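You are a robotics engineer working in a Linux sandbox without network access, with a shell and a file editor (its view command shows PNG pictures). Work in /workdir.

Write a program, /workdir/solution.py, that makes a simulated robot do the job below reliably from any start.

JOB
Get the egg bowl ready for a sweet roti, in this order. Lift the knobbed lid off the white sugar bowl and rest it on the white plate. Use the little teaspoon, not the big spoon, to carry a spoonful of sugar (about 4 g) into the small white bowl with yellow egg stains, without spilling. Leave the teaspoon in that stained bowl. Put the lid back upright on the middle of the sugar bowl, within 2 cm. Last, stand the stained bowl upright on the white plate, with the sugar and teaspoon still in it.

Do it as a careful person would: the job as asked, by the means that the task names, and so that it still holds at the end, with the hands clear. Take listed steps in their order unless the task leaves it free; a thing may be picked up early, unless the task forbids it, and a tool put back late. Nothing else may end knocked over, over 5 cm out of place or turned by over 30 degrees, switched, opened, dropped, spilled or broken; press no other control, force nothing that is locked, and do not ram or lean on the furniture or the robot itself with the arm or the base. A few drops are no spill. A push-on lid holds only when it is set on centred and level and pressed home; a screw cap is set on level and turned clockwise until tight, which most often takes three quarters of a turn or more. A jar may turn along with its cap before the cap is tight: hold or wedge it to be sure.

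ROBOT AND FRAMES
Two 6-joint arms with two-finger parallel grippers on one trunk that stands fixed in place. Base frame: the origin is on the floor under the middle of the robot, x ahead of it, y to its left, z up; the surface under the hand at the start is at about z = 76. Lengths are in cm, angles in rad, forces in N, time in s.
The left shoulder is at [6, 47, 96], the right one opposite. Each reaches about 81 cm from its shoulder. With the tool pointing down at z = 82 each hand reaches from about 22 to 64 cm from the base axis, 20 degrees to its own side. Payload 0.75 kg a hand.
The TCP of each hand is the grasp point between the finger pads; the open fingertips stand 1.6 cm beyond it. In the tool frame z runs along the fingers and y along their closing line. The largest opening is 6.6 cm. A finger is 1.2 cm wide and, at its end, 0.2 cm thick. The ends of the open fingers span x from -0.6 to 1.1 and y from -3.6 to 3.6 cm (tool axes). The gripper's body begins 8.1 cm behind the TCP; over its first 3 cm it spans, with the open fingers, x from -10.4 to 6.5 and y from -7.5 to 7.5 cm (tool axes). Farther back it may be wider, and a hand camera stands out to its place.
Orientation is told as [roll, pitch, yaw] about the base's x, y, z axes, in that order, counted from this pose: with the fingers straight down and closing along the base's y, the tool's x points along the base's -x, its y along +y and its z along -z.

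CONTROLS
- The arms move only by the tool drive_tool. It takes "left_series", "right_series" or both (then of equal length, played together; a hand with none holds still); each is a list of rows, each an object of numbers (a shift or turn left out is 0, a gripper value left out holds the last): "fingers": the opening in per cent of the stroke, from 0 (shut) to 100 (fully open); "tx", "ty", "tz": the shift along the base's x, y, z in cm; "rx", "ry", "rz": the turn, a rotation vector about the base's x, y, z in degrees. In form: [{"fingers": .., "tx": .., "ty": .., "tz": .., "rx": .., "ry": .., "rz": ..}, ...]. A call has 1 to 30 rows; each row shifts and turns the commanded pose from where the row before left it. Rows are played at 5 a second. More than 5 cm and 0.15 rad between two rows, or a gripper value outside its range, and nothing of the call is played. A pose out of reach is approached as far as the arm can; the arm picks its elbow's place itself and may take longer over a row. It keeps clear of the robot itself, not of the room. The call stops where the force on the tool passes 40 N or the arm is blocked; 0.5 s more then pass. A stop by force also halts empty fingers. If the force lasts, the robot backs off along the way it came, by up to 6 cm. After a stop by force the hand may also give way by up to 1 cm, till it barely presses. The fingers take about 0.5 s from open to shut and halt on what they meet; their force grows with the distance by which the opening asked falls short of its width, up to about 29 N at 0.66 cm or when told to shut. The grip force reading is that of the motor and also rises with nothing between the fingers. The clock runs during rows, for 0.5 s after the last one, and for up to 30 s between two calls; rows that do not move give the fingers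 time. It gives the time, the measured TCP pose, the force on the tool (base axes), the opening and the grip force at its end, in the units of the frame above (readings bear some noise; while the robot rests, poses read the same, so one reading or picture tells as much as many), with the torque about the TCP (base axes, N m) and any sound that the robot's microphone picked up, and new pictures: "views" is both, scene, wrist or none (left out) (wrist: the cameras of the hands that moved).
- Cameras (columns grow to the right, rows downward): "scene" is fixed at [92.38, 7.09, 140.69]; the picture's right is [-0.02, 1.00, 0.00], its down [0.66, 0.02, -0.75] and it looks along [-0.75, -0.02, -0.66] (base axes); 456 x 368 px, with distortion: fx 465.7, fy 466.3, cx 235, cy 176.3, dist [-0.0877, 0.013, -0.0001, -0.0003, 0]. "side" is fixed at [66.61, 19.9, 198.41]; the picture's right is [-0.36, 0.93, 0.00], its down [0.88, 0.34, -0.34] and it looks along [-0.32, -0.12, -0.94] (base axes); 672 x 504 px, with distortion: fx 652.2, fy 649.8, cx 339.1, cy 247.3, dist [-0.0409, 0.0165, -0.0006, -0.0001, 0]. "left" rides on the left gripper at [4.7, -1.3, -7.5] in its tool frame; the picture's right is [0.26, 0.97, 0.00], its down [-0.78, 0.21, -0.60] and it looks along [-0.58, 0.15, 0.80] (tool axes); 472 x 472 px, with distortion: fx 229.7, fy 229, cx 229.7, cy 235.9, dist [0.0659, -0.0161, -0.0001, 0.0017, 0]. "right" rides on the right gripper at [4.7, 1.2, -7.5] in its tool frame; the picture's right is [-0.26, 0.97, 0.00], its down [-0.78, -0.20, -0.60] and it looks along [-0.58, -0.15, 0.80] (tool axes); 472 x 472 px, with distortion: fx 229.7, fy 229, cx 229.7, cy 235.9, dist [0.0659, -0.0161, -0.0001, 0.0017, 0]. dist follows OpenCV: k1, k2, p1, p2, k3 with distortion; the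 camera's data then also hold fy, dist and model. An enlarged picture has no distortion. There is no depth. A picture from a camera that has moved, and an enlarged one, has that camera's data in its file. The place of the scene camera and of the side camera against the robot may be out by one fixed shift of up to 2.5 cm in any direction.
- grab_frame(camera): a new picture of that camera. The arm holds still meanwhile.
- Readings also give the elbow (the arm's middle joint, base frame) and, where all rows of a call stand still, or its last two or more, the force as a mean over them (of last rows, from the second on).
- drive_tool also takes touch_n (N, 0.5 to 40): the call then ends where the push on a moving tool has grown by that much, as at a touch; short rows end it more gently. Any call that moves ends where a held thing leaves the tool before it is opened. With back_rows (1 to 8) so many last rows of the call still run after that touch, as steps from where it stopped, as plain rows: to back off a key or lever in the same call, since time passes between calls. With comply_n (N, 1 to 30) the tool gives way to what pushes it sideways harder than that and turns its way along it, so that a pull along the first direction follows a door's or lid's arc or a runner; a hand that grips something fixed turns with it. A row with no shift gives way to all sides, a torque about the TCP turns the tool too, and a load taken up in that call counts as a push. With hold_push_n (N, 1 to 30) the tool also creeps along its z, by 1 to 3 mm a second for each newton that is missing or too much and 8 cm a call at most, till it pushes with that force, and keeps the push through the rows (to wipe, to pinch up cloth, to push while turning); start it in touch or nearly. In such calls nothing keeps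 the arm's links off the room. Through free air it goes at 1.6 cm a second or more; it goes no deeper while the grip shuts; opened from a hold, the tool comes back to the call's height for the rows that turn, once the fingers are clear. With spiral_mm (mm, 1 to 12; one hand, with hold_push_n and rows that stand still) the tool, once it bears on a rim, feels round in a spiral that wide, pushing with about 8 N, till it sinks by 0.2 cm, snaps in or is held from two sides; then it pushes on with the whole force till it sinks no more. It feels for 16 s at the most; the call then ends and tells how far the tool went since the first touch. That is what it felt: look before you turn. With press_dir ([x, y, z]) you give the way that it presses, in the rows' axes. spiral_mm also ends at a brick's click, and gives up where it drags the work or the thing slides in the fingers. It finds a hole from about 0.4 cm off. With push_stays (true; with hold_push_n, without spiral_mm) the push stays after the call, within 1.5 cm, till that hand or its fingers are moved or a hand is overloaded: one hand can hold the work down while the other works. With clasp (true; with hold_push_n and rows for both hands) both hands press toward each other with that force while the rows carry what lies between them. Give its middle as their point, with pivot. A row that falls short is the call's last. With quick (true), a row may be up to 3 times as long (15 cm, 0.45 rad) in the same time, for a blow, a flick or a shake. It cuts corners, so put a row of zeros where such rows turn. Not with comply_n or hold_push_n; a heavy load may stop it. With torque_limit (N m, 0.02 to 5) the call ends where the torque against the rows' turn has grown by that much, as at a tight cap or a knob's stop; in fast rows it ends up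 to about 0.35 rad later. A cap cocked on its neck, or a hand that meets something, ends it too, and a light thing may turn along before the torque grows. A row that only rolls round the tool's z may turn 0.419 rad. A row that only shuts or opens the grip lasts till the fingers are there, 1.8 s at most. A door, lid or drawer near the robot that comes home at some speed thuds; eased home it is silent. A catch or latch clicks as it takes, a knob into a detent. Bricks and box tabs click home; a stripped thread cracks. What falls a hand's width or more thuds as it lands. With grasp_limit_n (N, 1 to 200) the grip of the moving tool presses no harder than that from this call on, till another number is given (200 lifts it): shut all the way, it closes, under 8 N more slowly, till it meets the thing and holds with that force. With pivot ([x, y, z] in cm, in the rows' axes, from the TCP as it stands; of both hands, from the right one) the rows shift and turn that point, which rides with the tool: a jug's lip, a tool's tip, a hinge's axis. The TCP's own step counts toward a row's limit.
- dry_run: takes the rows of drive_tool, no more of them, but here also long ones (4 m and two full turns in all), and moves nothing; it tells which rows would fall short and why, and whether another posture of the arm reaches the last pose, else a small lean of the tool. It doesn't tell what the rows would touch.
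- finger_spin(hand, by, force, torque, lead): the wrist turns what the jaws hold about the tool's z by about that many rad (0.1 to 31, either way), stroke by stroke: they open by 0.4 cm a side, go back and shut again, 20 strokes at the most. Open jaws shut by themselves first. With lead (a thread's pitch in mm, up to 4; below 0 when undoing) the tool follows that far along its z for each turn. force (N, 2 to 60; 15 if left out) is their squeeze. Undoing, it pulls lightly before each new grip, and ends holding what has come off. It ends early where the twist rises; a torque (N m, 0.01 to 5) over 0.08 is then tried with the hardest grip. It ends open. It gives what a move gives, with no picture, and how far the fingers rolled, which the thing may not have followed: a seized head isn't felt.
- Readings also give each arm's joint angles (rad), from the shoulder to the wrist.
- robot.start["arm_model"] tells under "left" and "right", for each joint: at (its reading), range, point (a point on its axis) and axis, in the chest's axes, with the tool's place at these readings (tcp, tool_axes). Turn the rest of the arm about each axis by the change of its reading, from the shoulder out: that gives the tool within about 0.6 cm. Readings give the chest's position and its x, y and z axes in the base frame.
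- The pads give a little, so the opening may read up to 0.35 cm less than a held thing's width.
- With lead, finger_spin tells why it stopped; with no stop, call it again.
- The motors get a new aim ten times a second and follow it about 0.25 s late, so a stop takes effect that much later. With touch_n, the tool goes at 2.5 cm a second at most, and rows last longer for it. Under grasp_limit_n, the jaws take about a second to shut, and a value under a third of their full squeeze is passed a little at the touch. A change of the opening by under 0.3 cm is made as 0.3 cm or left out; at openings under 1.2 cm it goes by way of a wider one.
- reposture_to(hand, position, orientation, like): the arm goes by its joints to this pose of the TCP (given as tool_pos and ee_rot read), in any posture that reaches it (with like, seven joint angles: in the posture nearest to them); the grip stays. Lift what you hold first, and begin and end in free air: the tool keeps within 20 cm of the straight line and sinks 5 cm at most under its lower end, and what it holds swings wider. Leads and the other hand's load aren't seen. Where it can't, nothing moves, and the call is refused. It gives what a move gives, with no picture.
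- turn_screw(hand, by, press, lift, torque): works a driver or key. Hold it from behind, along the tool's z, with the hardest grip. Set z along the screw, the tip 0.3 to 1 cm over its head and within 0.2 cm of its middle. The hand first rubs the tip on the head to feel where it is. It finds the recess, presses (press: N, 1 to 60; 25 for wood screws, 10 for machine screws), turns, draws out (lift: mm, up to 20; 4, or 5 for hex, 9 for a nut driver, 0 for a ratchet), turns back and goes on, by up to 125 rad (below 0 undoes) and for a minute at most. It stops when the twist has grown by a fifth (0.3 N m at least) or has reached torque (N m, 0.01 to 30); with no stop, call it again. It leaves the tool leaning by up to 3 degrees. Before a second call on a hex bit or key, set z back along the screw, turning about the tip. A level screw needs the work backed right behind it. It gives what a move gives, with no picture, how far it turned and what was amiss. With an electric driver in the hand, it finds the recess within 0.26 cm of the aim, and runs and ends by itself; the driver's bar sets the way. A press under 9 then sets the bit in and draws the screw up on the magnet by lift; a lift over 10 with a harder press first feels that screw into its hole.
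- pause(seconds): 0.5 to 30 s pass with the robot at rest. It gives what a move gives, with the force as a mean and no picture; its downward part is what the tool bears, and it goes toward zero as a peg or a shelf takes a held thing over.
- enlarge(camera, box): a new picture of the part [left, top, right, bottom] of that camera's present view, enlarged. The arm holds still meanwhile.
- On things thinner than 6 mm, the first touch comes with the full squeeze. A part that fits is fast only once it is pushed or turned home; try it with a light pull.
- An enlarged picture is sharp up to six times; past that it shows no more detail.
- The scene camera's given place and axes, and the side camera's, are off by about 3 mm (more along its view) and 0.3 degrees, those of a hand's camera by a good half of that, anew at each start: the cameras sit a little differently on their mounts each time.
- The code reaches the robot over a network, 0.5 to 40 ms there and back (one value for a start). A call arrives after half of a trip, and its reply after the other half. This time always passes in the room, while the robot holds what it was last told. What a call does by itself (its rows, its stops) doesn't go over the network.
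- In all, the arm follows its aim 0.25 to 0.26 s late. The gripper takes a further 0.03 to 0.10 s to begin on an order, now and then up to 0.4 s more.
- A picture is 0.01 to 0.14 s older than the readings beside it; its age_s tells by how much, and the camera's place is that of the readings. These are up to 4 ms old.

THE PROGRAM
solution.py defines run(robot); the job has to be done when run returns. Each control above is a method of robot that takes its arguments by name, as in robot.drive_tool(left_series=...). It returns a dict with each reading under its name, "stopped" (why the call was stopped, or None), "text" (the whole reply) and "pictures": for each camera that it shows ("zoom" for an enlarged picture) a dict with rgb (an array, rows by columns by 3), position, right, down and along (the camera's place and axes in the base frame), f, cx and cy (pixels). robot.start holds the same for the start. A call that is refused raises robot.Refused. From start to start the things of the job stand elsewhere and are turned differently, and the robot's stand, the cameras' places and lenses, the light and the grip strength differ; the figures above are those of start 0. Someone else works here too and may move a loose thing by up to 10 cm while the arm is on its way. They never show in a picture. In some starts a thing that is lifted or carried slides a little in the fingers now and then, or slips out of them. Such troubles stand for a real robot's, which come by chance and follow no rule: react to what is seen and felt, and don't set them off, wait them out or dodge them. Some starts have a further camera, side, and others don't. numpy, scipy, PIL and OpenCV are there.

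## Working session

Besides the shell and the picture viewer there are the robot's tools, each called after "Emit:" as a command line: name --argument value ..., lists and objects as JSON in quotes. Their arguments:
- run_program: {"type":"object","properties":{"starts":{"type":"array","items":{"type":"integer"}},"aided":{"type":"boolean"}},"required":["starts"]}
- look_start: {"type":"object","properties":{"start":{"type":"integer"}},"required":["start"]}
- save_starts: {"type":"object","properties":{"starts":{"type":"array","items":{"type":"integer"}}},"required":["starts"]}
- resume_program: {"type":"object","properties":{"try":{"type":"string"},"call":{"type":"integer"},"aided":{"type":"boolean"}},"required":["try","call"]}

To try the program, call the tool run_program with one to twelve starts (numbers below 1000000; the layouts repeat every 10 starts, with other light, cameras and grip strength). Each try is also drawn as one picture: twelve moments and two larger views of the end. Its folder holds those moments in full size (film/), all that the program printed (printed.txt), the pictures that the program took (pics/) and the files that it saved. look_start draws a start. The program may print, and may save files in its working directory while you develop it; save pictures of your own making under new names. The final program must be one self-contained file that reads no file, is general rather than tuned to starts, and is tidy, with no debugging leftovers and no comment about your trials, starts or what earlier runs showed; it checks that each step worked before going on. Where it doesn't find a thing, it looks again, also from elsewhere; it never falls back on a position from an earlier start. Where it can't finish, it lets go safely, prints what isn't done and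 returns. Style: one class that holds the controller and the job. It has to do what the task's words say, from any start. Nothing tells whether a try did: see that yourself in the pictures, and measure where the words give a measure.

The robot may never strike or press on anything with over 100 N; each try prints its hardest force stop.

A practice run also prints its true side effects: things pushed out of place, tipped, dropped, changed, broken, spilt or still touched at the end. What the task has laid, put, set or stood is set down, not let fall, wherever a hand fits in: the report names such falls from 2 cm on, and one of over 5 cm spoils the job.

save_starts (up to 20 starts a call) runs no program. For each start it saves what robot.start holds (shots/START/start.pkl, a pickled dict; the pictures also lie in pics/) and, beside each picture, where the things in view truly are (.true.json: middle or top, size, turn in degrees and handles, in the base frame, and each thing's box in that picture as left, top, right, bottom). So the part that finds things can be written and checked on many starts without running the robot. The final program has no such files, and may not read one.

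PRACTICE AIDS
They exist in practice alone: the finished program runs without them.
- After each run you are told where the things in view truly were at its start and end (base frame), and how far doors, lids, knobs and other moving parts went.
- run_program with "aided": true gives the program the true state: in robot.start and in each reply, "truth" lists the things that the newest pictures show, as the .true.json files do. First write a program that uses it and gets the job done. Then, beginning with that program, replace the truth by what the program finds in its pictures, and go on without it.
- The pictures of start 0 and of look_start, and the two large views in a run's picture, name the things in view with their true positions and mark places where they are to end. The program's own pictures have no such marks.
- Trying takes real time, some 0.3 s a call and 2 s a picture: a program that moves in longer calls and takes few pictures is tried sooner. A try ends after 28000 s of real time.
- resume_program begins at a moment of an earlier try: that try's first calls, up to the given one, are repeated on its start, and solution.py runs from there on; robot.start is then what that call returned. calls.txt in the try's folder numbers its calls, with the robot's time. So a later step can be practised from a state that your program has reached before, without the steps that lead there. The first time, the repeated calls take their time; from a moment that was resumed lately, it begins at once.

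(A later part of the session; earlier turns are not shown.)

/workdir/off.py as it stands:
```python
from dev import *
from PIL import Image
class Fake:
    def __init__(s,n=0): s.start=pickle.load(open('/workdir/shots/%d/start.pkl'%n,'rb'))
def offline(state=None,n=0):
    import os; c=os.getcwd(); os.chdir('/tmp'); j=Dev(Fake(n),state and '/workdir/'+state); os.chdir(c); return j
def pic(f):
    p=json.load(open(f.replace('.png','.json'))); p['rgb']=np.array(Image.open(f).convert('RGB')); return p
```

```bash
        self.follow_scoop([*path[1:], *SCOOP_OUT], 1.2, free=False)
        self.sugar = "spoon"
        self.look_at_spoon("pot")

    def plan_pour(self):
        """Joint angles that tip the spoon out over the bowl's middle, and that then lay it in the bowl."""
        held, bowl, best = self.in_hand("right"), self.where("bowl"), None
        heading = self.heading("right", bowl)
        for swing, lead, roll in product((.7, .35, 1.1, -.35, -.7, -1.1), (2, .8), (15, 35, 55)):
            side = -np.sign(swing)
            tipping = [spoon_pose(bowl, heading + swing * part ** lead, 2.3 - .6 * part, 3 + 5.8 * (1 - part) ** 2,
                                  40 * part, 78 * side * part ** lead) for part in np.linspace(.1, 1, 10)]
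            laying = [spoon_pose(bowl, heading + swing, 1.0, height, 39, side * roll) for height in (2.6, 1.9, 1.25)]
            keys = self.chain("right", [pose @ inverse(held) for pose in tipping + laying], self.joints("right"))
            ease = self.ease("right", keys and keys[::3], 1, ["bowl"])
            if ease > 0:
                ease += .1 * self.room_left_by(laying[-1]) - .002 * roll + .02 * lead
                if best is None or ease > best[0]:
                    best = ease, keys[:10], (heading + swing, side * roll)
        if best is None:
            raise Setback("the egg bowl is out of reach")
        return best[1:]

    def room_left_by(self, pose):
        """How far the spoon's handle, so posed, would be from the left hand's ways to the pot and to the bowl."""
        shoulder, end = self.arms["left"].shoulder[:2], apply(pose, (-7, 0, 0))[:2]
        ways = np.vstack([self.where(name)[:2] + np.arange(first, 20)[:, None] * unit(shoulder - self.where(name)[:2])
                          for name, first in (("pot", 8), ("bowl", 4))])
        return min(np.linalg.norm(ways - end, axis=1).min(), 10) / 4

    def pour(self):
        """Carry the spoonful level to the egg bowl and tip it in."""
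        self.locate("bowl")
        bowl, start = self.where("bowl"), self.where("spoon", SPOON_TIP)
        goal = bowl + apply(turn(z=self.heading("right", bowl)), (2.3, 0, 9))
        held = self.in_hand("right")
        poses = [self.level("right", held, 0, SPOON_TIP, point, -.05) for point in between([start, goal], 1.5)]
        self.go("right", self.keys("right", poses), 1.3)
        self.check_grip("right")
        self.look_at_spoon("bowl")
        keys, self.grips["right"].laying = self.plan_pour()
        self.go("right", keys, 1.8)
        self.check_grip("right")
        self.sugar = "bowl"

    def lay_spoon(self):
        heading, roll = self.grips["right"].laying
        self.look_at_spoon("bowl")
        for height, within in ((2.3, .2), (1.25, None)):
            pose = spoon_pose(self.where("bowl"), heading, 1.0, height, 39, roll)
            self.slide("right", pose @ inverse(self.in_hand("right")), 1.2 if within else .6, within, bool(within))
        self.release("right", spoon_pose(self.where("bowl"), heading, 1.5, 1.3, 36), [.8, .4, .3, .2, .06, .08], "bowl")

    def add_sugar(self):
        """Bring a spoonful of sugar into the egg bowl and leave the spoon there."""
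        if "right" not in self.grips:
            self.take_spoon()
        if self.sugar == "pot":
            self.scoop()
        if self.sugar == "spoon":
            self.pour()
        self.lay_spoon()
        self.observe(self.picture("right"))
        self.locate("spoon")

    # ------------------------------------------------------------------ the job

    def survey(self):
        for hand in HANDS:
            self.park(hand)
        for name in ("bowl", "pot", "plate", "spoon"):
            self.locate(name)

    def run(self):
        self.survey()
        self.move("lid", "plate")
        self.add_sugar()
        self.move("lid", "pot")
        self.move("bowl", "plate")
        for hand in HANDS:
            self.park(hand)
'''
s=s.replace('''        root = np.linalg.cholesky(self.cov + 1e-10 * np.eye(len(self.mean)))
        fits''','''        root = self.root()
        fits''').replace('''    def fit(self''','''    def root(self):
        return np.linalg.cholesky(self.cov + 1e-10 * np.eye(len(self.mean)))

    def fit(self''')
s=s.replace('''WORK_MIDDLE = ''','''OPENING = {"lid": 4.0, "bowl": 3.0, "spoon": 2.6}
WIDTHS = {"lid": (.7, 2.4), "bowl": (.05, 1.2), "spoon": (.2, 1.1)}
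# The share of its outline that has to lie on edges for a thing to count as seen in place, and as found anew.
SURE = {"pot": .45, "lid": .45, "bowl": .5, "plate": .5, "spoon": .4}
FOUND = {"pot": .52, "lid": .55, "bowl": .6, "plate": .62, "spoon": .45}
WORK_MIDDLE = ''')
open('core.py','w').write(s)
EOF
cat > dev.py <<'EOF'
import sys; sys.path.insert(0,'/workdir')
import core, pickle, time, json, traceback
from core import *
NAME={'pot':'sugar bowl','bowl':'small white bowl','plate':'used plate','spoon':'teaspoon','lid':'sugar bowl lid'}
MID={'pot':3.25,'bowl':3.05,'plate':1,'spoon':.7,'lid':7.6}
def overlay(job,view,names=None,scale=1):
    names=names or list(job.things); im=cv2.resize(view.image[...,::-1].astype(np.uint8),None,fx=scale,fy=scale,interpolation=cv2.INTER_CUBIC)
    if not names: return im
    line=job.outline(view,names,job.mean)
    if len(line.pixels):
        gap,worth,sight=job.find_edges(view,line,2)
        for u,g,w,s in zip(line.pixels,gap,worth,sight):
            if np.abs(u).max()<3000: cv2.circle(im,tuple(np.round(((u+.5)*scale-.5)*16).astype(int)),13,(255,0,0) if not s else (0,160,0) if w>.5 and abs(g)<1.2 else (0,0,255),-1,cv2.LINE_AA,4)
    return im
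def fmt(a,n=2): return str([round(float(x),n) for x in np.ravel(a)]).replace(' ','')
class Dev(SweetRoti):
    depth=0; calls=0
    def __init__(s,robot,state=None):
        s.logf=open('log.txt','w'); s.npic=0; s.truth={}; s.lastfit=None
        if state:
            base=pickle.load(open('/workdir/shots/0/start.pkl','rb'))
            robot.start=dict(robot.start); robot.start.setdefault('arm_model',base['arm_model']); robot.start['pictures']={}
        super().__init__(robot); s.note_truth(robot.start)
        if state: s.load(state)
    def log(s,*a): print('%6.1f'%s.now['t']+' '*s.depth,*a,file=s.logf,flush=True)
    def note_truth(s,o):
        for t in o.get('truth') or []: s.truth[t['name']]=t
    def errs(s):
        o=''
        for t in s.now.get('truth') or []:
            for n in s.things:
                if NAME[n]==t['name']: o+=' %s%s%s'%(n,fmt(s.where(n,(0,0,MID[n]))-t['centre'],1),'t%d/%d'%(round(np.degrees(np.arccos(min(1,s.frame(n)[2,2])))),t['tilt']) if t['tilt'] or s.frame(n)[2,2]<.9995 else '')
        return o
    def save(s,view,tag,names=None):
        s.npic+=1; cv2.imwrite('o%03d_%s.jpg'%(s.npic,tag),overlay(s,view,names,1.3 if view.camera in HANDS else 1))
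    def view(s,camera,picture):
        v=super().view(camera,picture); v.truth=getattr(s,'lasttruth',None); return v
    def fit(s,view,names):
        f=s.lastfit=super().fit(view,names); s.fits=getattr(s,'fits',[])+[f]; return f
    def observe(s,view):
        s.fits=[]; r=super().observe(view); s.save(view,view.camera); f=s.fits[0] if s.fits else None
        s.log('obs',s.npic,view.camera,' '.join('%s%s %.2f/%d'%('' if n in r else '-',n,f.match[n],f.points[n]) for n in f.match if f.points[n]>0) if f else '','st %.1f'%f.strain if f else '','|'+s.errs())
        return r
    def find(s,view,name):
        s.fits=[]; r=super().find(view,name); s.save(view,'find_'+name)
        s.log('FIND',s.npic,view.camera,name,r,' '.join('%.2f/%.1f'%(f.match[name],f.sight[name]) for f in s.fits if f),fmt(s.where(name),1) if r else '',s.things[name].holder if r else '')
        return r
    def passes_for(s,view,name,score):
        r=super().passes_for(view,name,score); s.log('  passes',name,r,'%.2f'%score,'col %.2f'%s.colouring(view,name) if name!='spoon' else '',fmt(s.where(name),1)); return r
    def go(s,hand,keys,*a,**k):
        t0=s.now['t']; super().go(hand,keys,*a,**k); g=s.forward(hand,keys[-1]); t=s.tool(hand)
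        s.log('go',hand[0],fmt(g[:3,3],1),'err',fmt(t[:3,3]-g[:3,3]),'F',fmt(s.now[hand+'_wrist_force'],0),'w',s.now[hand+'_gripper_width'],'dt %.0f'%(s.now['t']-t0))
    def grip(s,hand,*a):
        w=super().grip(hand,*a); s.log('grip',hand[0],a[0],w); return w
    KEEP=('arms','things','mean','cov','grips','table_points','sugar')
    def dump(s,tag):
        d={k:getattr(s,k) for k in s.KEEP}
        d['fixed']=[SimpleNamespace(**{k:v for k,v in vars(w).items() if k in('camera','placed','focal','centre','dist')},shape=w.clear.shape) for w in s.fixed]
        pickle.dump(d,open('state_%s.pkl'%tag,'wb')); s.log('DUMP',tag)
    def load(s,f):
        for k,v in pickle.load(open(f,'rb')).items(): setattr(s,k,v)
        for w in s.fixed: w.clear=np.ones(w.shape)
def traced(name,dump=False):
    def f(s,*a,**k):
        s.log('>',name,*[fmt(x,1) if isinstance(x,np.ndarray) else fmt([y for y in x.args if not isinstance(y,str)]) if isinstance(x,partial) else x for x in a])
        if dump: s.nd=getattr(s,'nd',0)+1; s.dump('%02d%s'%(s.nd,name))
        s.depth+=1
        try: return getattr(SweetRoti,name)(s,*a,**k)
        except Setback as e:
            if not getattr(e,'told',0): e.told=1; s.log('SETBACK',name,e)
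            raise
        finally: s.depth-=1
    setattr(Dev,name,f)
for n in('pick','set_down','take_spoon','turn_spoon','lay_spoon','sight_in','release','regroup','give_up'):
    if hasattr(SweetRoti,n): traced(n)
for n in('move','add_sugar','scoop','pour'): traced(n,True)
EOF
cat > solution.py <<'EOF'
import sys; sys.path.insert(0,'/workdir')
from dev import *
def run(robot):
    Dev(robot).run()
EOF
python -c "import dev"
```

```text
(no output)
```

Emit:
run_program --starts '[6]' --aided true

```text
start 6: the program crashed; ended at 68 s after 43 calls; force stops 0; side effects: none; picture: runs/015_start6/film.png
truly, at the start (base frame, cm): sugar bowl lid middle [43.0, -15.0, 83.6], turned 90.0 degrees; used plate middle [41.3, 22.6, 77.0], turned 150.0 degrees; teaspoon middle [32.3, -0.3, 76.7], turned 86.0 degrees; sugar bowl middle [43.0, -15.0, 79.2], turned 90.0 degrees; small white bowl middle [49.0, -1.9, 79.1], turned 90.0 degrees; eggshell chip middle [52.0, 6.6, 76.2], turned 90.0 degrees; steel spoon middle [55.4, -8.8, 76.7], turned 27.0 degrees
truly, at the end (base frame, cm): sugar bowl lid middle [42.1, 22.0, 78.4], turned 114.0 degrees; used plate middle [41.3, 22.6, 77.0], turned 150.0 degrees; teaspoon middle [32.3, -0.3, 76.7], turned 86.0 degrees; sugar bowl middle [43.0, -15.0, 79.2], turned 90.0 degrees; small white bowl middle [49.0, -1.9, 79.1], turned 90.0 degrees; eggshell chip middle [52.0, 6.6, 76.2], turned 90.0 degrees; dough ball middle [39.5, 49.1, 78.1]; dough ball middle [47.9, 49.5, 78.1]; square steel pan middle [66.0, 7.4, 81.0], turned 56.0 degrees; dough ball middle [39.2, 57.6, 78.1]; dough tray middle [43.5, 58.0, 76.9], turned 92.0 degrees; dough ball middle [47.6, 58.0, 78.1]; blue paper slip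 middle [71.4, 6.5, 76.0], its own corners [[72.1, 3.5, 76.0], [73.2, 9.1, 76.0], [70.7, 9.5, 76.0], [69.6, 3.9, 76.0]], 100% lying open; steel spoon middle [55.4, -8.8, 76.7], turned 27.0 degrees; gas knob middle [29.3, -49.3, 66.0], turned to 0.0 degrees (shut 0.0, open 150.0); big-blistered roti middle [62.3, -33.2, 80.4]
truly, parts that move: gas knob turns from 0 (shut) to 150 (open) degrees: 0 at the start, 0 to 0 on the way, 0 at the end
Traceback (most recent call last):
  File "solution.py", line 4, in run
    Dev(robot).run()
    ~~~~~~~~~~~~~~^^
  File "/workdir/core.py", line 1319, in run
    self.add_sugar()
    ~~~~~~~~~~~~~~^^
  File "/workdir/dev.py", line 68, in f
    try: return getattr(SweetRoti,name)(s,*a,**k)
                ~~~~~~~~~~~~~~~~~~~~~~~^^^^^^^^^^
  File "/workdir/core.py", line 1299, in add_sugar
    self.take_spoon()
    ~~~~~~~~~~~~~~~^^
  File "/workdir/dev.py", line 68, in f
    try: return getattr(SweetRoti,name)(s,*a,**k)
                ~~~~~~~~~~~~~~~~~~~~~~~^^^^^^^^^^
  File "/workdir/core.py", line 1214, in take_spoon
    self.turn_spoon()
    ~~~~~~~~~~~~~~~^^
  File "/workdir/dev.py", line 68, in f
    try: return getattr(SweetRoti,name)(s,*a,**k)
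                ~~~~~~~~~~~~~~~~~~~~~~~^^^^^^^^^^
  File "/workdir/core.py", line 1176, in turn_spoon
    goal, start = self.plan_staging(), self.frame("spoon")
                  ~~~~~~~~~~~~~~~~~^^
  File "/workdir/core.py", line 1172, in plan_staging
    raise Setback("there is no room to turn the teaspoon round")
core.Setback: there is no room to turn the teaspoon round
```

```bash
cd /workdir && wc -l core.py dev.py off.py && sed -n 1,420p core.py
```

```text
 1323 core.py
   76 dev.py
    8 off.py
 1407 total
"""Sugar for a sweet roti: lid to the plate, a spoonful into the egg bowl, lid back, bowl to the plate.

Lengths are in cm, angles in rad, poses are 4 x 4 matrices in the base frame.
"""
from functools import partial
from itertools import product
from types import SimpleNamespace

import cv2
import numpy as np
from scipy.spatial import cKDTree
from scipy.spatial.transform import Rotation

TABLE = 76.0
HANDS = ("left", "right")
JOINTS = [0, 1, 3, 4, 5, 6]
MIRROR = {"right": np.ones(6), "left": np.array([-1.0, 1, 1, -1, 1, -1])}
DOWN = np.diag([-1.0, 1, -1, 1])

# Cross-sections (radius, height) of the round things; the lid's is drawn as it sits on the pot.
PROFILES = {
    "pot": [(0, 0), (2.5, 0), (2.7, .21), (3.42, .93), (4.22, 2.15), (4.5, 3.13), (4.33, 4.44), (3.8, 5.7),
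            (3.76, 6), (3.9, 6.3), (3.9, 6.58), (3.52, 6.58), (3.49, 6.1), (3.42, 5.6), (4, 4.4), (4.2, 3.2),
            (3.9, 2), (3, 1), (2, .6), (0, .6)],
    "lid": [(0, 6.3), (2.9, 6.3), (3, 5.8), (3.2, 5.8), (3.2, 6.5), (3.81, 6.54), (3.91, 6.72), (3.77, 6.79),
            (2.5, 7.35), (1, 7.7), (.56, 7.86), (.51, 8.16), (.83, 8.45), (1, 8.77), (.82, 9.34), (.31, 9.4),
            (0, 9.4)],
    "bowl": [(0, 0), (2.62, 0), (2.8, .31), (3.71, 1.2), (4.82, 2.66), (5.61, 4.48), (6.09, 5.93), (5.99, 6.1),
             (5.8, 6.1), (5.62, 5.76), (5.14, 4.42), (4.4, 2.7), (3.3, 1.4), (2.3, .9), (0, .9)],
    "plate": [(0, 0), (4.6, 0), (4.8, .2), (6, 1.1), (8.2, 1.7), (8.5, 1.99), (8.4, 2), (8, 1.97), (5.98, 1.54),
              (5.37, 1.18), (4.67, .66), (4, .6), (0, .6)],
}
# The teaspoon as it lies on the table, from the handle's end to the tip: (along, half width, height).
SPOON = np.array([(-7, 0, .22), (-6.92, .25, .2), (-6.7, .41, .15), (-6.2, .47, .1), (-5, .45, .13),
                  (-4, .41, .24), (-3, .37, .42), (-2, .33, .63), (-.5, .27, .95), (1, .2, 1.2), (1.8, .19, 1.27),
                  (2.35, .3, 1.1), (2.6, .7, .98), (3.1, 1.12, .9), (3.8, 1.38, .86), (4.5, 1.42, .86),
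                  (5.3, 1.3, .9), (6, 1.05, .96), (6.6, .62, 1.03), (6.88, .25, 1.08), (6.95, 0, 1.1)])

SPOON_TIP = np.array([7, 0, 1.1])
BIG_SPOON = np.diag([1.21, 1.31, 1, 1])
LABELS = {"pot": "sugar bowl", "lid": "lid", "bowl": "egg bowl", "plate": "plate", "spoon": "teaspoon"}
# The height of each thing's underside in its own frame, and of the seat that a support offers it.
FOOT = {"pot": 0, "lid": 5.8, "bowl": 0, "plate": 0, "spoon": 0}
SEAT = {"pot": 5.8, "plate": .6, None: 0}
OPENING = {"lid": 4.0, "bowl": 3.0, "spoon": 2.6}
WIDTHS = {"lid": (.7, 2.4), "bowl": (.05, 1.2), "spoon": (.2, 1.1)}
# The share of its outline that has to lie on edges for a thing to count as seen in place, and as found anew.
SURE = {"pot": .45, "lid": .45, "bowl": .5, "plate": .5, "spoon": .4}
FOUND = {"pot": .52, "lid": .55, "bowl": .6, "plate": .62, "spoon": .45}
WORK_MIDDLE = np.array([42, 3, TABLE])

# The spoon's way through the sugar: (its tip beyond the pot's axis, the tip's height, pitch in degrees).
SCOOP_HOVER = (1.5, 8.5, 35)
SCOOP_STEEP = np.array([(1.6, 6, 45), (.4, 3.6, 55.5), (.75, 1.45, 56), (2.15, 1.35, 48.5)])
SCOOP_FLAT = np.array([(1.9, 6, 36), (2, 3.6, 42), (2.3, 2.2, 44), (2.8, 1.7, 43.5)])
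SCOOP_OUT = [(3, 2.05, 41), (3.2, 3, 34), (3.1, 4, 27), (2.7, 5, 21), (2.3, 6.3, 10), (2.3, 7.5, 0), (2.3, 9, -3)]

# Boxes round the gripper in the tool frame: x from and to, width beyond the opening, z from and to.
GRIPPER_BODY = (-10.4, 6.5, 7.5, -22, -8.1)
FINGER_BOXES = ((-2, 2.9, 4.2, -8.1, -4.5), (-1.3, 2, 2.2, -4.5, -1.5), (-.6, 1.1, .8, -1.5, 1.6))
DECK_EDGE = np.array([(18.5, y, z) for y in range(-58, 59, 2) for z in (78, 81, 84.5)])

# Six entries of the estimated state for each of these.
SLOTS = {name: slice(6 * i, 6 * i + 6) for i, name in enumerate(
    ("left", "right", "left play", "right play", "scene", "side", "pot", "lid", "bowl", "plate", "spoon"))}
JOINT_OFFSET = np.radians([.8, 1.3, 1.8, 3, 3, 3])
SLIDE = np.array([.15, .02, .15, .01, .05, .01])
JOINT_PLAY = np.radians([.1, .12, .2, .5, .4, .4])
FIXED_CAMERA = np.array([1.5, 1.5, 1.8, .005, .005, .005])

# A joint rests this far behind its command, whichever way it went, and sags by so much besides.
JOINT_LAG = np.array([3, 4.5, 8.5, 2.5, 5.5, 2.5]) / 1000
JOINT_SAG = np.array([0, -2, 7.5, 0, 2, 0]) / 1000
BIAS_LIMIT = np.array([4, 20, 16, 3, 16, 3]) / 1000


class Setback(Exception):
    """A step has not gone as it should; it may be tried again."""


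def shift(x=0.0, y=0.0, z=0.0):
    pose = np.eye(4)
    pose[:3, 3] = x, y, z
    return pose


def turn(x=0.0, y=0.0, z=0.0):
    pose = np.eye(4)
    pose[:3, :3] = cv2.Rodrigues(np.array([x, y, z], float))[0]
    return pose


def nudge(vector):
    return shift(*vector[:3]) @ turn(*vector[3:])


def inverse(pose):
    return np.linalg.inv(pose)


def apply(pose, points):
    return np.asarray(points, float) @ pose[:3, :3].T + pose[:3, 3]


def rotation_between(a, b):
    """The rotation vector, in base axes, that turns pose a into pose b."""
    return Rotation.from_matrix(b[:3, :3] @ a[:3, :3].T).as_rotvec()


def blend(a, b, part):
    pose = turn(*(part * rotation_between(a, b))) @ a
    pose[:3, 3] = a[:3, 3] + part * (b[:3, 3] - a[:3, 3])
    return pose


def wrap(angle):
    return (angle + np.pi) % (2 * np.pi) - np.pi


def bearing(vector):
    return float(np.arctan2(vector[1], vector[0]))


def unit(vectors):
    return vectors / (np.linalg.norm(vectors, axis=-1, keepdims=True) + 1e-12)


def tool_pose(point, heading, tilt, spin=0.0):
    """Fingers down, leaning by tilt so that they point toward heading, then spun about their own axis."""
    return shift(*point) @ turn(z=heading) @ turn(y=-tilt) @ turn(z=spin) @ DOWN


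def rounded(profile):
    points = np.array(profile, float)
    for _ in range(2):
        cut = np.stack([.75 * points[:-1] + .25 * points[1:], .25 * points[:-1] + .75 * points[1:]], 1)
        points = np.vstack([points[:1], cut.reshape(-1, 2), points[-1:]])
    return points


def round_shape(profile):
    points = rounded(profile)
    along = unit(np.gradient(points, axis=0))
    solid = np.zeros((300, 300), np.uint8)
    cv2.fillPoly(solid, [np.round((points * 25 + [0, 10]) * 16).astype(np.int32)], 1, shift=4)
    return SimpleNamespace(section=np.c_[points, along[:, 1], -along[:, 0]],
                           solid=cv2.erode(solid, np.ones((3, 3), np.uint8)) > 0)


def inside(shape, points):
    radius = np.minimum(np.hypot(points[..., 0], points[..., 1]) * 25 + .5, 299).astype(int)
    return shape.solid[np.clip(points[..., 2] * 25 + 10.5, 0, 299).astype(int), radius]


def round_outline(shape, eye):
    """Points and normals of a round thing where its surface turns away from the eye."""
    angles = np.linspace(0, 2 * np.pi, 73)
    section = shape.section
    facing = (section[:, 2:3] * (np.hypot(*eye[:2]) * np.cos(angles) - section[:, :1])
              + section[:, 3:] * (eye[2] - section[:, 1:2]))
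    i, j = np.nonzero(facing[:-1, :-1] * facing[1:, :-1] < 0)
    part = (facing[i, j] / (facing[i, j] - facing[i + 1, j]))[:, None]
    k, m = np.nonzero(facing[:, :-1] * facing[:, 1:] < 0)
    cut = np.vstack([section[i] * (1 - part) + section[i + 1] * part, section[k]])
    angle = bearing(eye) + np.r_[angles[j], angles[m] + angles[1] * facing[k, m] / (facing[k, m] - facing[k, m + 1])]
    out = np.c_[np.cos(angle), np.sin(angle)]
    points, normals = np.c_[out * cut[:, :1], cut[:, 1]], np.c_[out * cut[:, 2:3], cut[:, 3]]
    keep = np.unique(np.round(points / .3), axis=0, return_index=True)[1]
    return points[keep], normals[keep]


def spoon_outline(eye):
    """Points and normals of the spoon's edge, and of its bowl's underside where that turns away from the eye."""
    loop = np.vstack([SPOON, SPOON[-2::-1] * [1, -1, 1]])
    way = np.r_[0, np.cumsum(np.linalg.norm(np.diff(loop, axis=0), axis=1))]
    edge = np.stack([np.interp(np.arange(0, way[-1], .22), way, column) for column in loop.T], 1)
    along = np.roll(edge, -1, 0) - np.roll(edge, 1, 0)
    across = unit(np.cross(along, edge - eye))
    middle, size = np.array([4.62, 0, .92]), np.array([2.25, 1.38, .8])
    ray = unit((eye - middle) / size)
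    level = unit(np.cross(ray, [0, 0, 1]))
    angles = np.linspace(0, 2 * np.pi, 44, endpoint=False)[:, None]
    ring = np.cos(angles) * level + np.sin(angles) * np.cross(ray, level)
    ring = ring[ring[:, 2] < -.45]
    return np.vstack([edge, middle + ring * size]), np.vstack([across, unit(ring / size)])


def surface(profile):
    """Points all over a round thing, about a centimetre apart at most."""
    section = rounded(profile)
    way = np.r_[0, np.cumsum(np.linalg.norm(np.diff(section, axis=0), axis=1))]
    radius, height = (np.interp(np.arange(0, way[-1], .5), way, column) for column in section.T)
    angles = np.linspace(0, 2 * np.pi, 48, endpoint=False)[:, None]
    return np.stack(np.broadcast_arrays(radius * np.cos(angles), radius * np.sin(angles), height), -1).reshape(-1, 3)


def upright(pose):
    return shift(*pose[:3, 3]) @ turn(z=bearing(pose[:, 0]))


def spoon_pose(centre, heading, ahead, height, pitch, roll=0.0):
    """The spoon with its tip so far ahead of a vessel's axis and so high; pitch and roll in degrees."""
    return (shift(*centre) @ turn(z=heading) @ shift(ahead, 0, height) @ turn(y=np.radians(pitch))
            @ turn(x=np.radians(roll)) @ shift(*-SPOON_TIP))


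def between(points, step):
    """Points along a chain of straight lines, about a step apart."""
    points = np.array(points, float)
    parts = [np.linspace(a, b, int(np.abs(b - a).max() / step) + 2)[1:] for a, b in zip(points, points[1:])]
    return np.vstack([points[:1], *parts])


def project(view, points):
    """Pixels of points given in the camera's frame."""
    flat = points[..., :2] / np.maximum(points[..., 2:], .3)
    square = np.minimum((flat * flat).sum(-1, keepdims=True), 2.6)
    k1, k2, p1, p2 = view.dist[:4]
    gain = 1 + square * (k1 + square * k2) + 2 * p1 * flat[..., 1:] + 2 * p2 * flat[..., :1]
    return (flat * gain + square * [p2, p1]) * view.focal + view.centre


def sample(image, pixels):
    """Values of an image at pixels of any shape; zero outside it."""
    flat = np.asarray(pixels, np.float32).reshape(-1, 2)
    grid = np.vstack([flat, np.zeros((1024 - len(flat) % 1024, 2), np.float32)]).reshape(-1, 1024, 2)
    values = cv2.remap(image, grid, None, cv2.INTER_LINEAR)
    return values.reshape((-1,) + image.shape[2:])[:len(flat)].reshape(pixels.shape[:-1] + image.shape[2:])


def edge_field(image, blur):
    """Edge directions as doubled angles, of about unit length on a clean edge whatever its contrast."""
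    smooth = cv2.GaussianBlur(image, (0, 0), blur)
    gx, gy = cv2.Sobel(smooth, -1, 1, 0) / 8, cv2.Sobel(smooth, -1, 0, 1) / 8
    xx, yy, xy = (gx * gx).mean(2), (gy * gy).mean(2), (gx * gy).mean(2)
    power = xx + yy
    scale = .7 * power + np.minimum(cv2.GaussianBlur(power, (0, 0), 2.5 * blur), 2 * power) + 1 / blur ** 2
    return np.dstack([(xx - yy) / scale, 2 * xy / scale])


def doubled(normals):
    return np.stack([normals[..., 0] ** 2 - normals[..., 1] ** 2, 2 * normals[..., 0] * normals[..., 1]], -1)


class SweetRoti:
    """The controller of both arms, the estimate of where things are, and the job."""

    def __init__(self, robot):
        self.robot = robot
        self.now = robot.start
        self.arms = {hand: self.measure_arm(hand) for hand in HANDS}
        self.shapes = {name: round_shape(profile) for name, profile in PROFILES.items()}
        self.surfaces = {name: surface(profile) for name, profile in PROFILES.items()}
        self.surfaces["spoon"] = spoon_outline(np.array([0, 60, 20]))[0]
        self.things = {}
        self.table_points = []
        self.grips = {}
        self.sugar = "pot"
        self.mean = np.zeros(6 * len(SLOTS))
        self.cov = np.eye(len(self.mean)) * 1e-8
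        for hand in HANDS:
            self.forget(hand, JOINT_OFFSET)
            self.forget(hand + " play", JOINT_PLAY)
        for camera in ("scene", "side"):
            self.forget(camera, FIXED_CAMERA)
        self.fixed = [self.view(camera, picture) for camera, picture in robot.start["pictures"].items()
                      if camera in ("scene", "side")]

    # ------------------------------------------------------------------ kinematics

    def measure_arm(self, hand):
        model = self.now["arm_model"][hand]
        shoulder, elbow, wrist = np.array(model["point"])[[1, 3, 5]]
        upper = elbow - shoulder
        return SimpleNamespace(
            shoulder=shoulder + self.now["chest position"], limits=np.array(model["range"])[JOINTS],
            upper=np.linalg.norm(upper), fore=np.linalg.norm(wrist - elbow),
            hand=np.linalg.norm(model["tcp"] - wrist),
            crook=np.arctan2(upper[:2] @ [model["axis"][1][1], -model["axis"][1][0]], upper[2]) - model["at"][1],
            command=None, bias=np.zeros(6), seen_at=None, sighted=False)

    def forward(self, hand, joints):
        arm, q = self.arms[hand], joints * MIRROR[hand]
        return (shift(*arm.shoulder) @ turn(z=q[0]) @ turn(y=q[1] + arm.crook) @ shift(z=arm.upper)
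                @ turn(y=q[2] - arm.crook) @ shift(z=arm.fore)
                @ turn(z=q[3]) @ turn(y=q[4]) @ turn(z=q[5]) @ shift(z=arm.hand))

    def solve(self, hand, pose, near=None):
        """Joint angles for a pose, elbow up; None where the arm is too short.

        Near a straight wrist the fingers' direction gives a little, so that the forearm need not whirl.
        """
        arm, pointing = self.arms[hand], pose[:3, 2]
        for _ in range(2):
            wrist = pose[:3, 3] - arm.hand * pointing - arm.shoulder
            span = np.linalg.norm(wrist)
            if not 12 < span < arm.upper + arm.fore:
                return None
            bend = np.arccos((span ** 2 - arm.upper ** 2 - arm.fore ** 2) / (2 * arm.upper * arm.fore))
            lean = (np.arctan2(np.hypot(*wrist[:2]), wrist[2])
                    - np.arctan2(arm.fore * np.sin(bend), arm.upper + arm.fore * np.cos(bend)))
            forearm = turn(z=bearing(wrist)) @ turn(y=lean + bend)
            a, b, c = (forearm.T @ pose)[:3, 2]
            roll = .5 * np.arctan2(2 * a * b, a * a - b * b + 6e-4)
            if near is not None and abs(roll - near[3] * MIRROR[hand][3]) > 2:
                roll -= np.pi * np.sign(roll - near[3] * MIRROR[hand][3])
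            pitch = np.arctan2(a * np.cos(roll) + b * np.sin(roll), c)
            palm = forearm @ turn(z=roll) @ turn(y=pitch)
            pointing = palm[:3, 2]
        spin = bearing((palm.T @ pose)[:, 0])
        return np.array([bearing(wrist), lean - arm.crook, bend + arm.crook, roll, pitch, spin]) * MIRROR[hand]

    def offsets(self, hand, state=None):
        state = self.mean if state is None else state
        return state[SLOTS[hand]] + state[SLOTS[hand + " play"]]

    def room(self, hand, joints):
        """How far true joint angles are from the joints' stops and from a stretched arm."""
        if joints is None:
            return -1.0
        arm, read = self.arms[hand], joints - self.offsets(hand)
        return min((read - arm.limits[:, 0]).min(), (arm.limits[:, 1] - read).min(),
                   min(joints[2], read[2]) - arm.crook - .25)

    def read_joints(self, hand, reading=None):
        return np.array((reading or self.now)[hand + "_joint angles"])[JOINTS]

    def read_pose(self, hand, reading=None):
        reading = reading or self.now
        roll, pitch, yaw = reading[hand + "_ee_rot"]
        return shift(*reading[hand + "_tool_pos"]) @ turn(z=yaw) @ turn(y=pitch) @ turn(x=roll) @ DOWN

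    def joints(self, hand):
        return self.read_joints(hand) + self.offsets(hand)

    def tool(self, hand, reading=None, state=None):
        """Where the hand truly is."""
        return self.forward(hand, self.read_joints(hand, reading) + self.offsets(hand, state))

    def heading(self, hand, point):
        return bearing(point - self.arms[hand].shoulder)

    def outward(self, hand, point, tilt, spin=0.0):
        """The pose at a point with the fingers leaning away from the shoulder."""
        return tool_pose(point, self.heading(hand, point), tilt, spin)

    def aim(self, hand, local, target, tilt, spin=0.0):
        """The outward pose that brings a point of the tool frame to a target."""
        point = np.array(target, float)
        for _ in range(6):
            point = point + target - apply(self.outward(hand, point, tilt, spin), local)
        return self.outward(hand, point, tilt, spin)

    def chain(self, hand, poses, near=None):
        """Joint angles for poses that follow each other closely; None if the arm cannot pass through them."""
        keys = []
        for pose in poses:
            near = self.solve(hand, pose, near)
            if self.room(hand, near) < 0 or (keys and np.abs(near - keys[-1]).max() > 1.5):
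                return None
            keys.append(near)
        return keys

    # ------------------------------------------------------------------ motion

    def command_for(self, hand, joints, way):
        """The command under which the joints come to rest at these readings, having gone the given way."""
        arm, fore = self.arms[hand], joints[1] + joints[2]
        load = np.sin([joints[1] + arm.crook, fore, fore + joints[4] * np.cos(joints[3])]) @ [.45, .4, .15]
        shoulder = load * np.eye(6)[1]
        return joints - JOINT_SAG - .038 * shoulder - arm.bias + way * (JOINT_LAG + .023 * np.abs(shoulder))

    def anchor(self, hand):
        """Give the arm an absolute command where it stands, so that relative rows can be counted from it."""
        arm = self.arms[hand]
        arm.command = self.command_for(hand, self.read_joints(hand), 0)
        pose = self.forward(hand, arm.command)
        self.now = self.robot.reposture_to(
            hand=hand, position=pose[:3, 3].tolist(), like=np.insert(arm.command, 2, 0).tolist(),
            orientation=Rotation.from_matrix((pose @ DOWN)[:3, :3]).as_euler("xyz").tolist())

    def play(self, hand, commands):
        """Send joint commands as rows."""
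        arm = self.arms[hand]
        rows, before = [], self.forward(hand, arm.command)
        for command in commands:
            pose = self.forward(hand, command)
            step = np.r_[pose[:3, 3] - before[:3, 3], np.degrees(rotation_between(before, pose))]
            parts = int(np.ceil(max(np.linalg.norm(step[:3]) / 4.8, np.linalg.norm(step[3:]) / 8.3, 1)))
            rows += [dict(zip(("tx", "ty", "tz", "rx", "ry", "rz"), (step / parts).tolist())) for _ in range(parts)]
            before = pose
        arm.command = commands[-1]
        for first in range(0, len(rows), 30):
            self.now = self.robot.drive_tool(**{hand + "_series": rows[first:first + 30]})
            if self.now["stopped"]:
                arm.command = None
                raise Setback("the %s arm was stopped: %s" % (hand, self.now["stopped"]))

    def follow(self, hand, keys, speed):
        """Go through true joint angles at up to `speed` cm a row, easing in and out and leading each joint's lag."""
        if self.arms[hand].command is None:
            self.anchor(hand)
        keys = np.vstack([self.read_joints(hand), np.array(keys) - self.offsets(hand)])
        length = np.r_[0, np.cumsum(np.linalg.norm(np.diff(keys, axis=0) * [55, 45, 30, 15, 18, 12], axis=1) + 1e-6)]
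        count = int(np.ceil(1.5 * length[-1] / speed)) + 1
        calls = int(np.ceil(count / 28))
        part = np.arange(1, count // calls + 1) / (count // calls)
        for call in range(calls):
            along = length[-1] * (call + part * part * (3 - 2 * part)) / calls
            path = np.stack([np.interp(along, length, column) for column in keys.T], 1)
            commands, resting, way = [], self.read_joints(hand), np.zeros(6)
            for point, ahead in zip(path, np.vstack([path[1:], path[-1]])):
                moves = np.abs(ahead - resting) > .0015
                way = np.where(moves, np.sign(ahead - resting), way)
                resting = np.where(moves, ahead, resting)
                commands.append(self.command_for(hand, point, way))
            self.play(hand, commands)

    def go(self, hand, keys, speed=3.0, within=None, free=True):
        """Follow joint angles. In free air the miss teaches the arm's bias, and is trimmed to `within` cm."""
```

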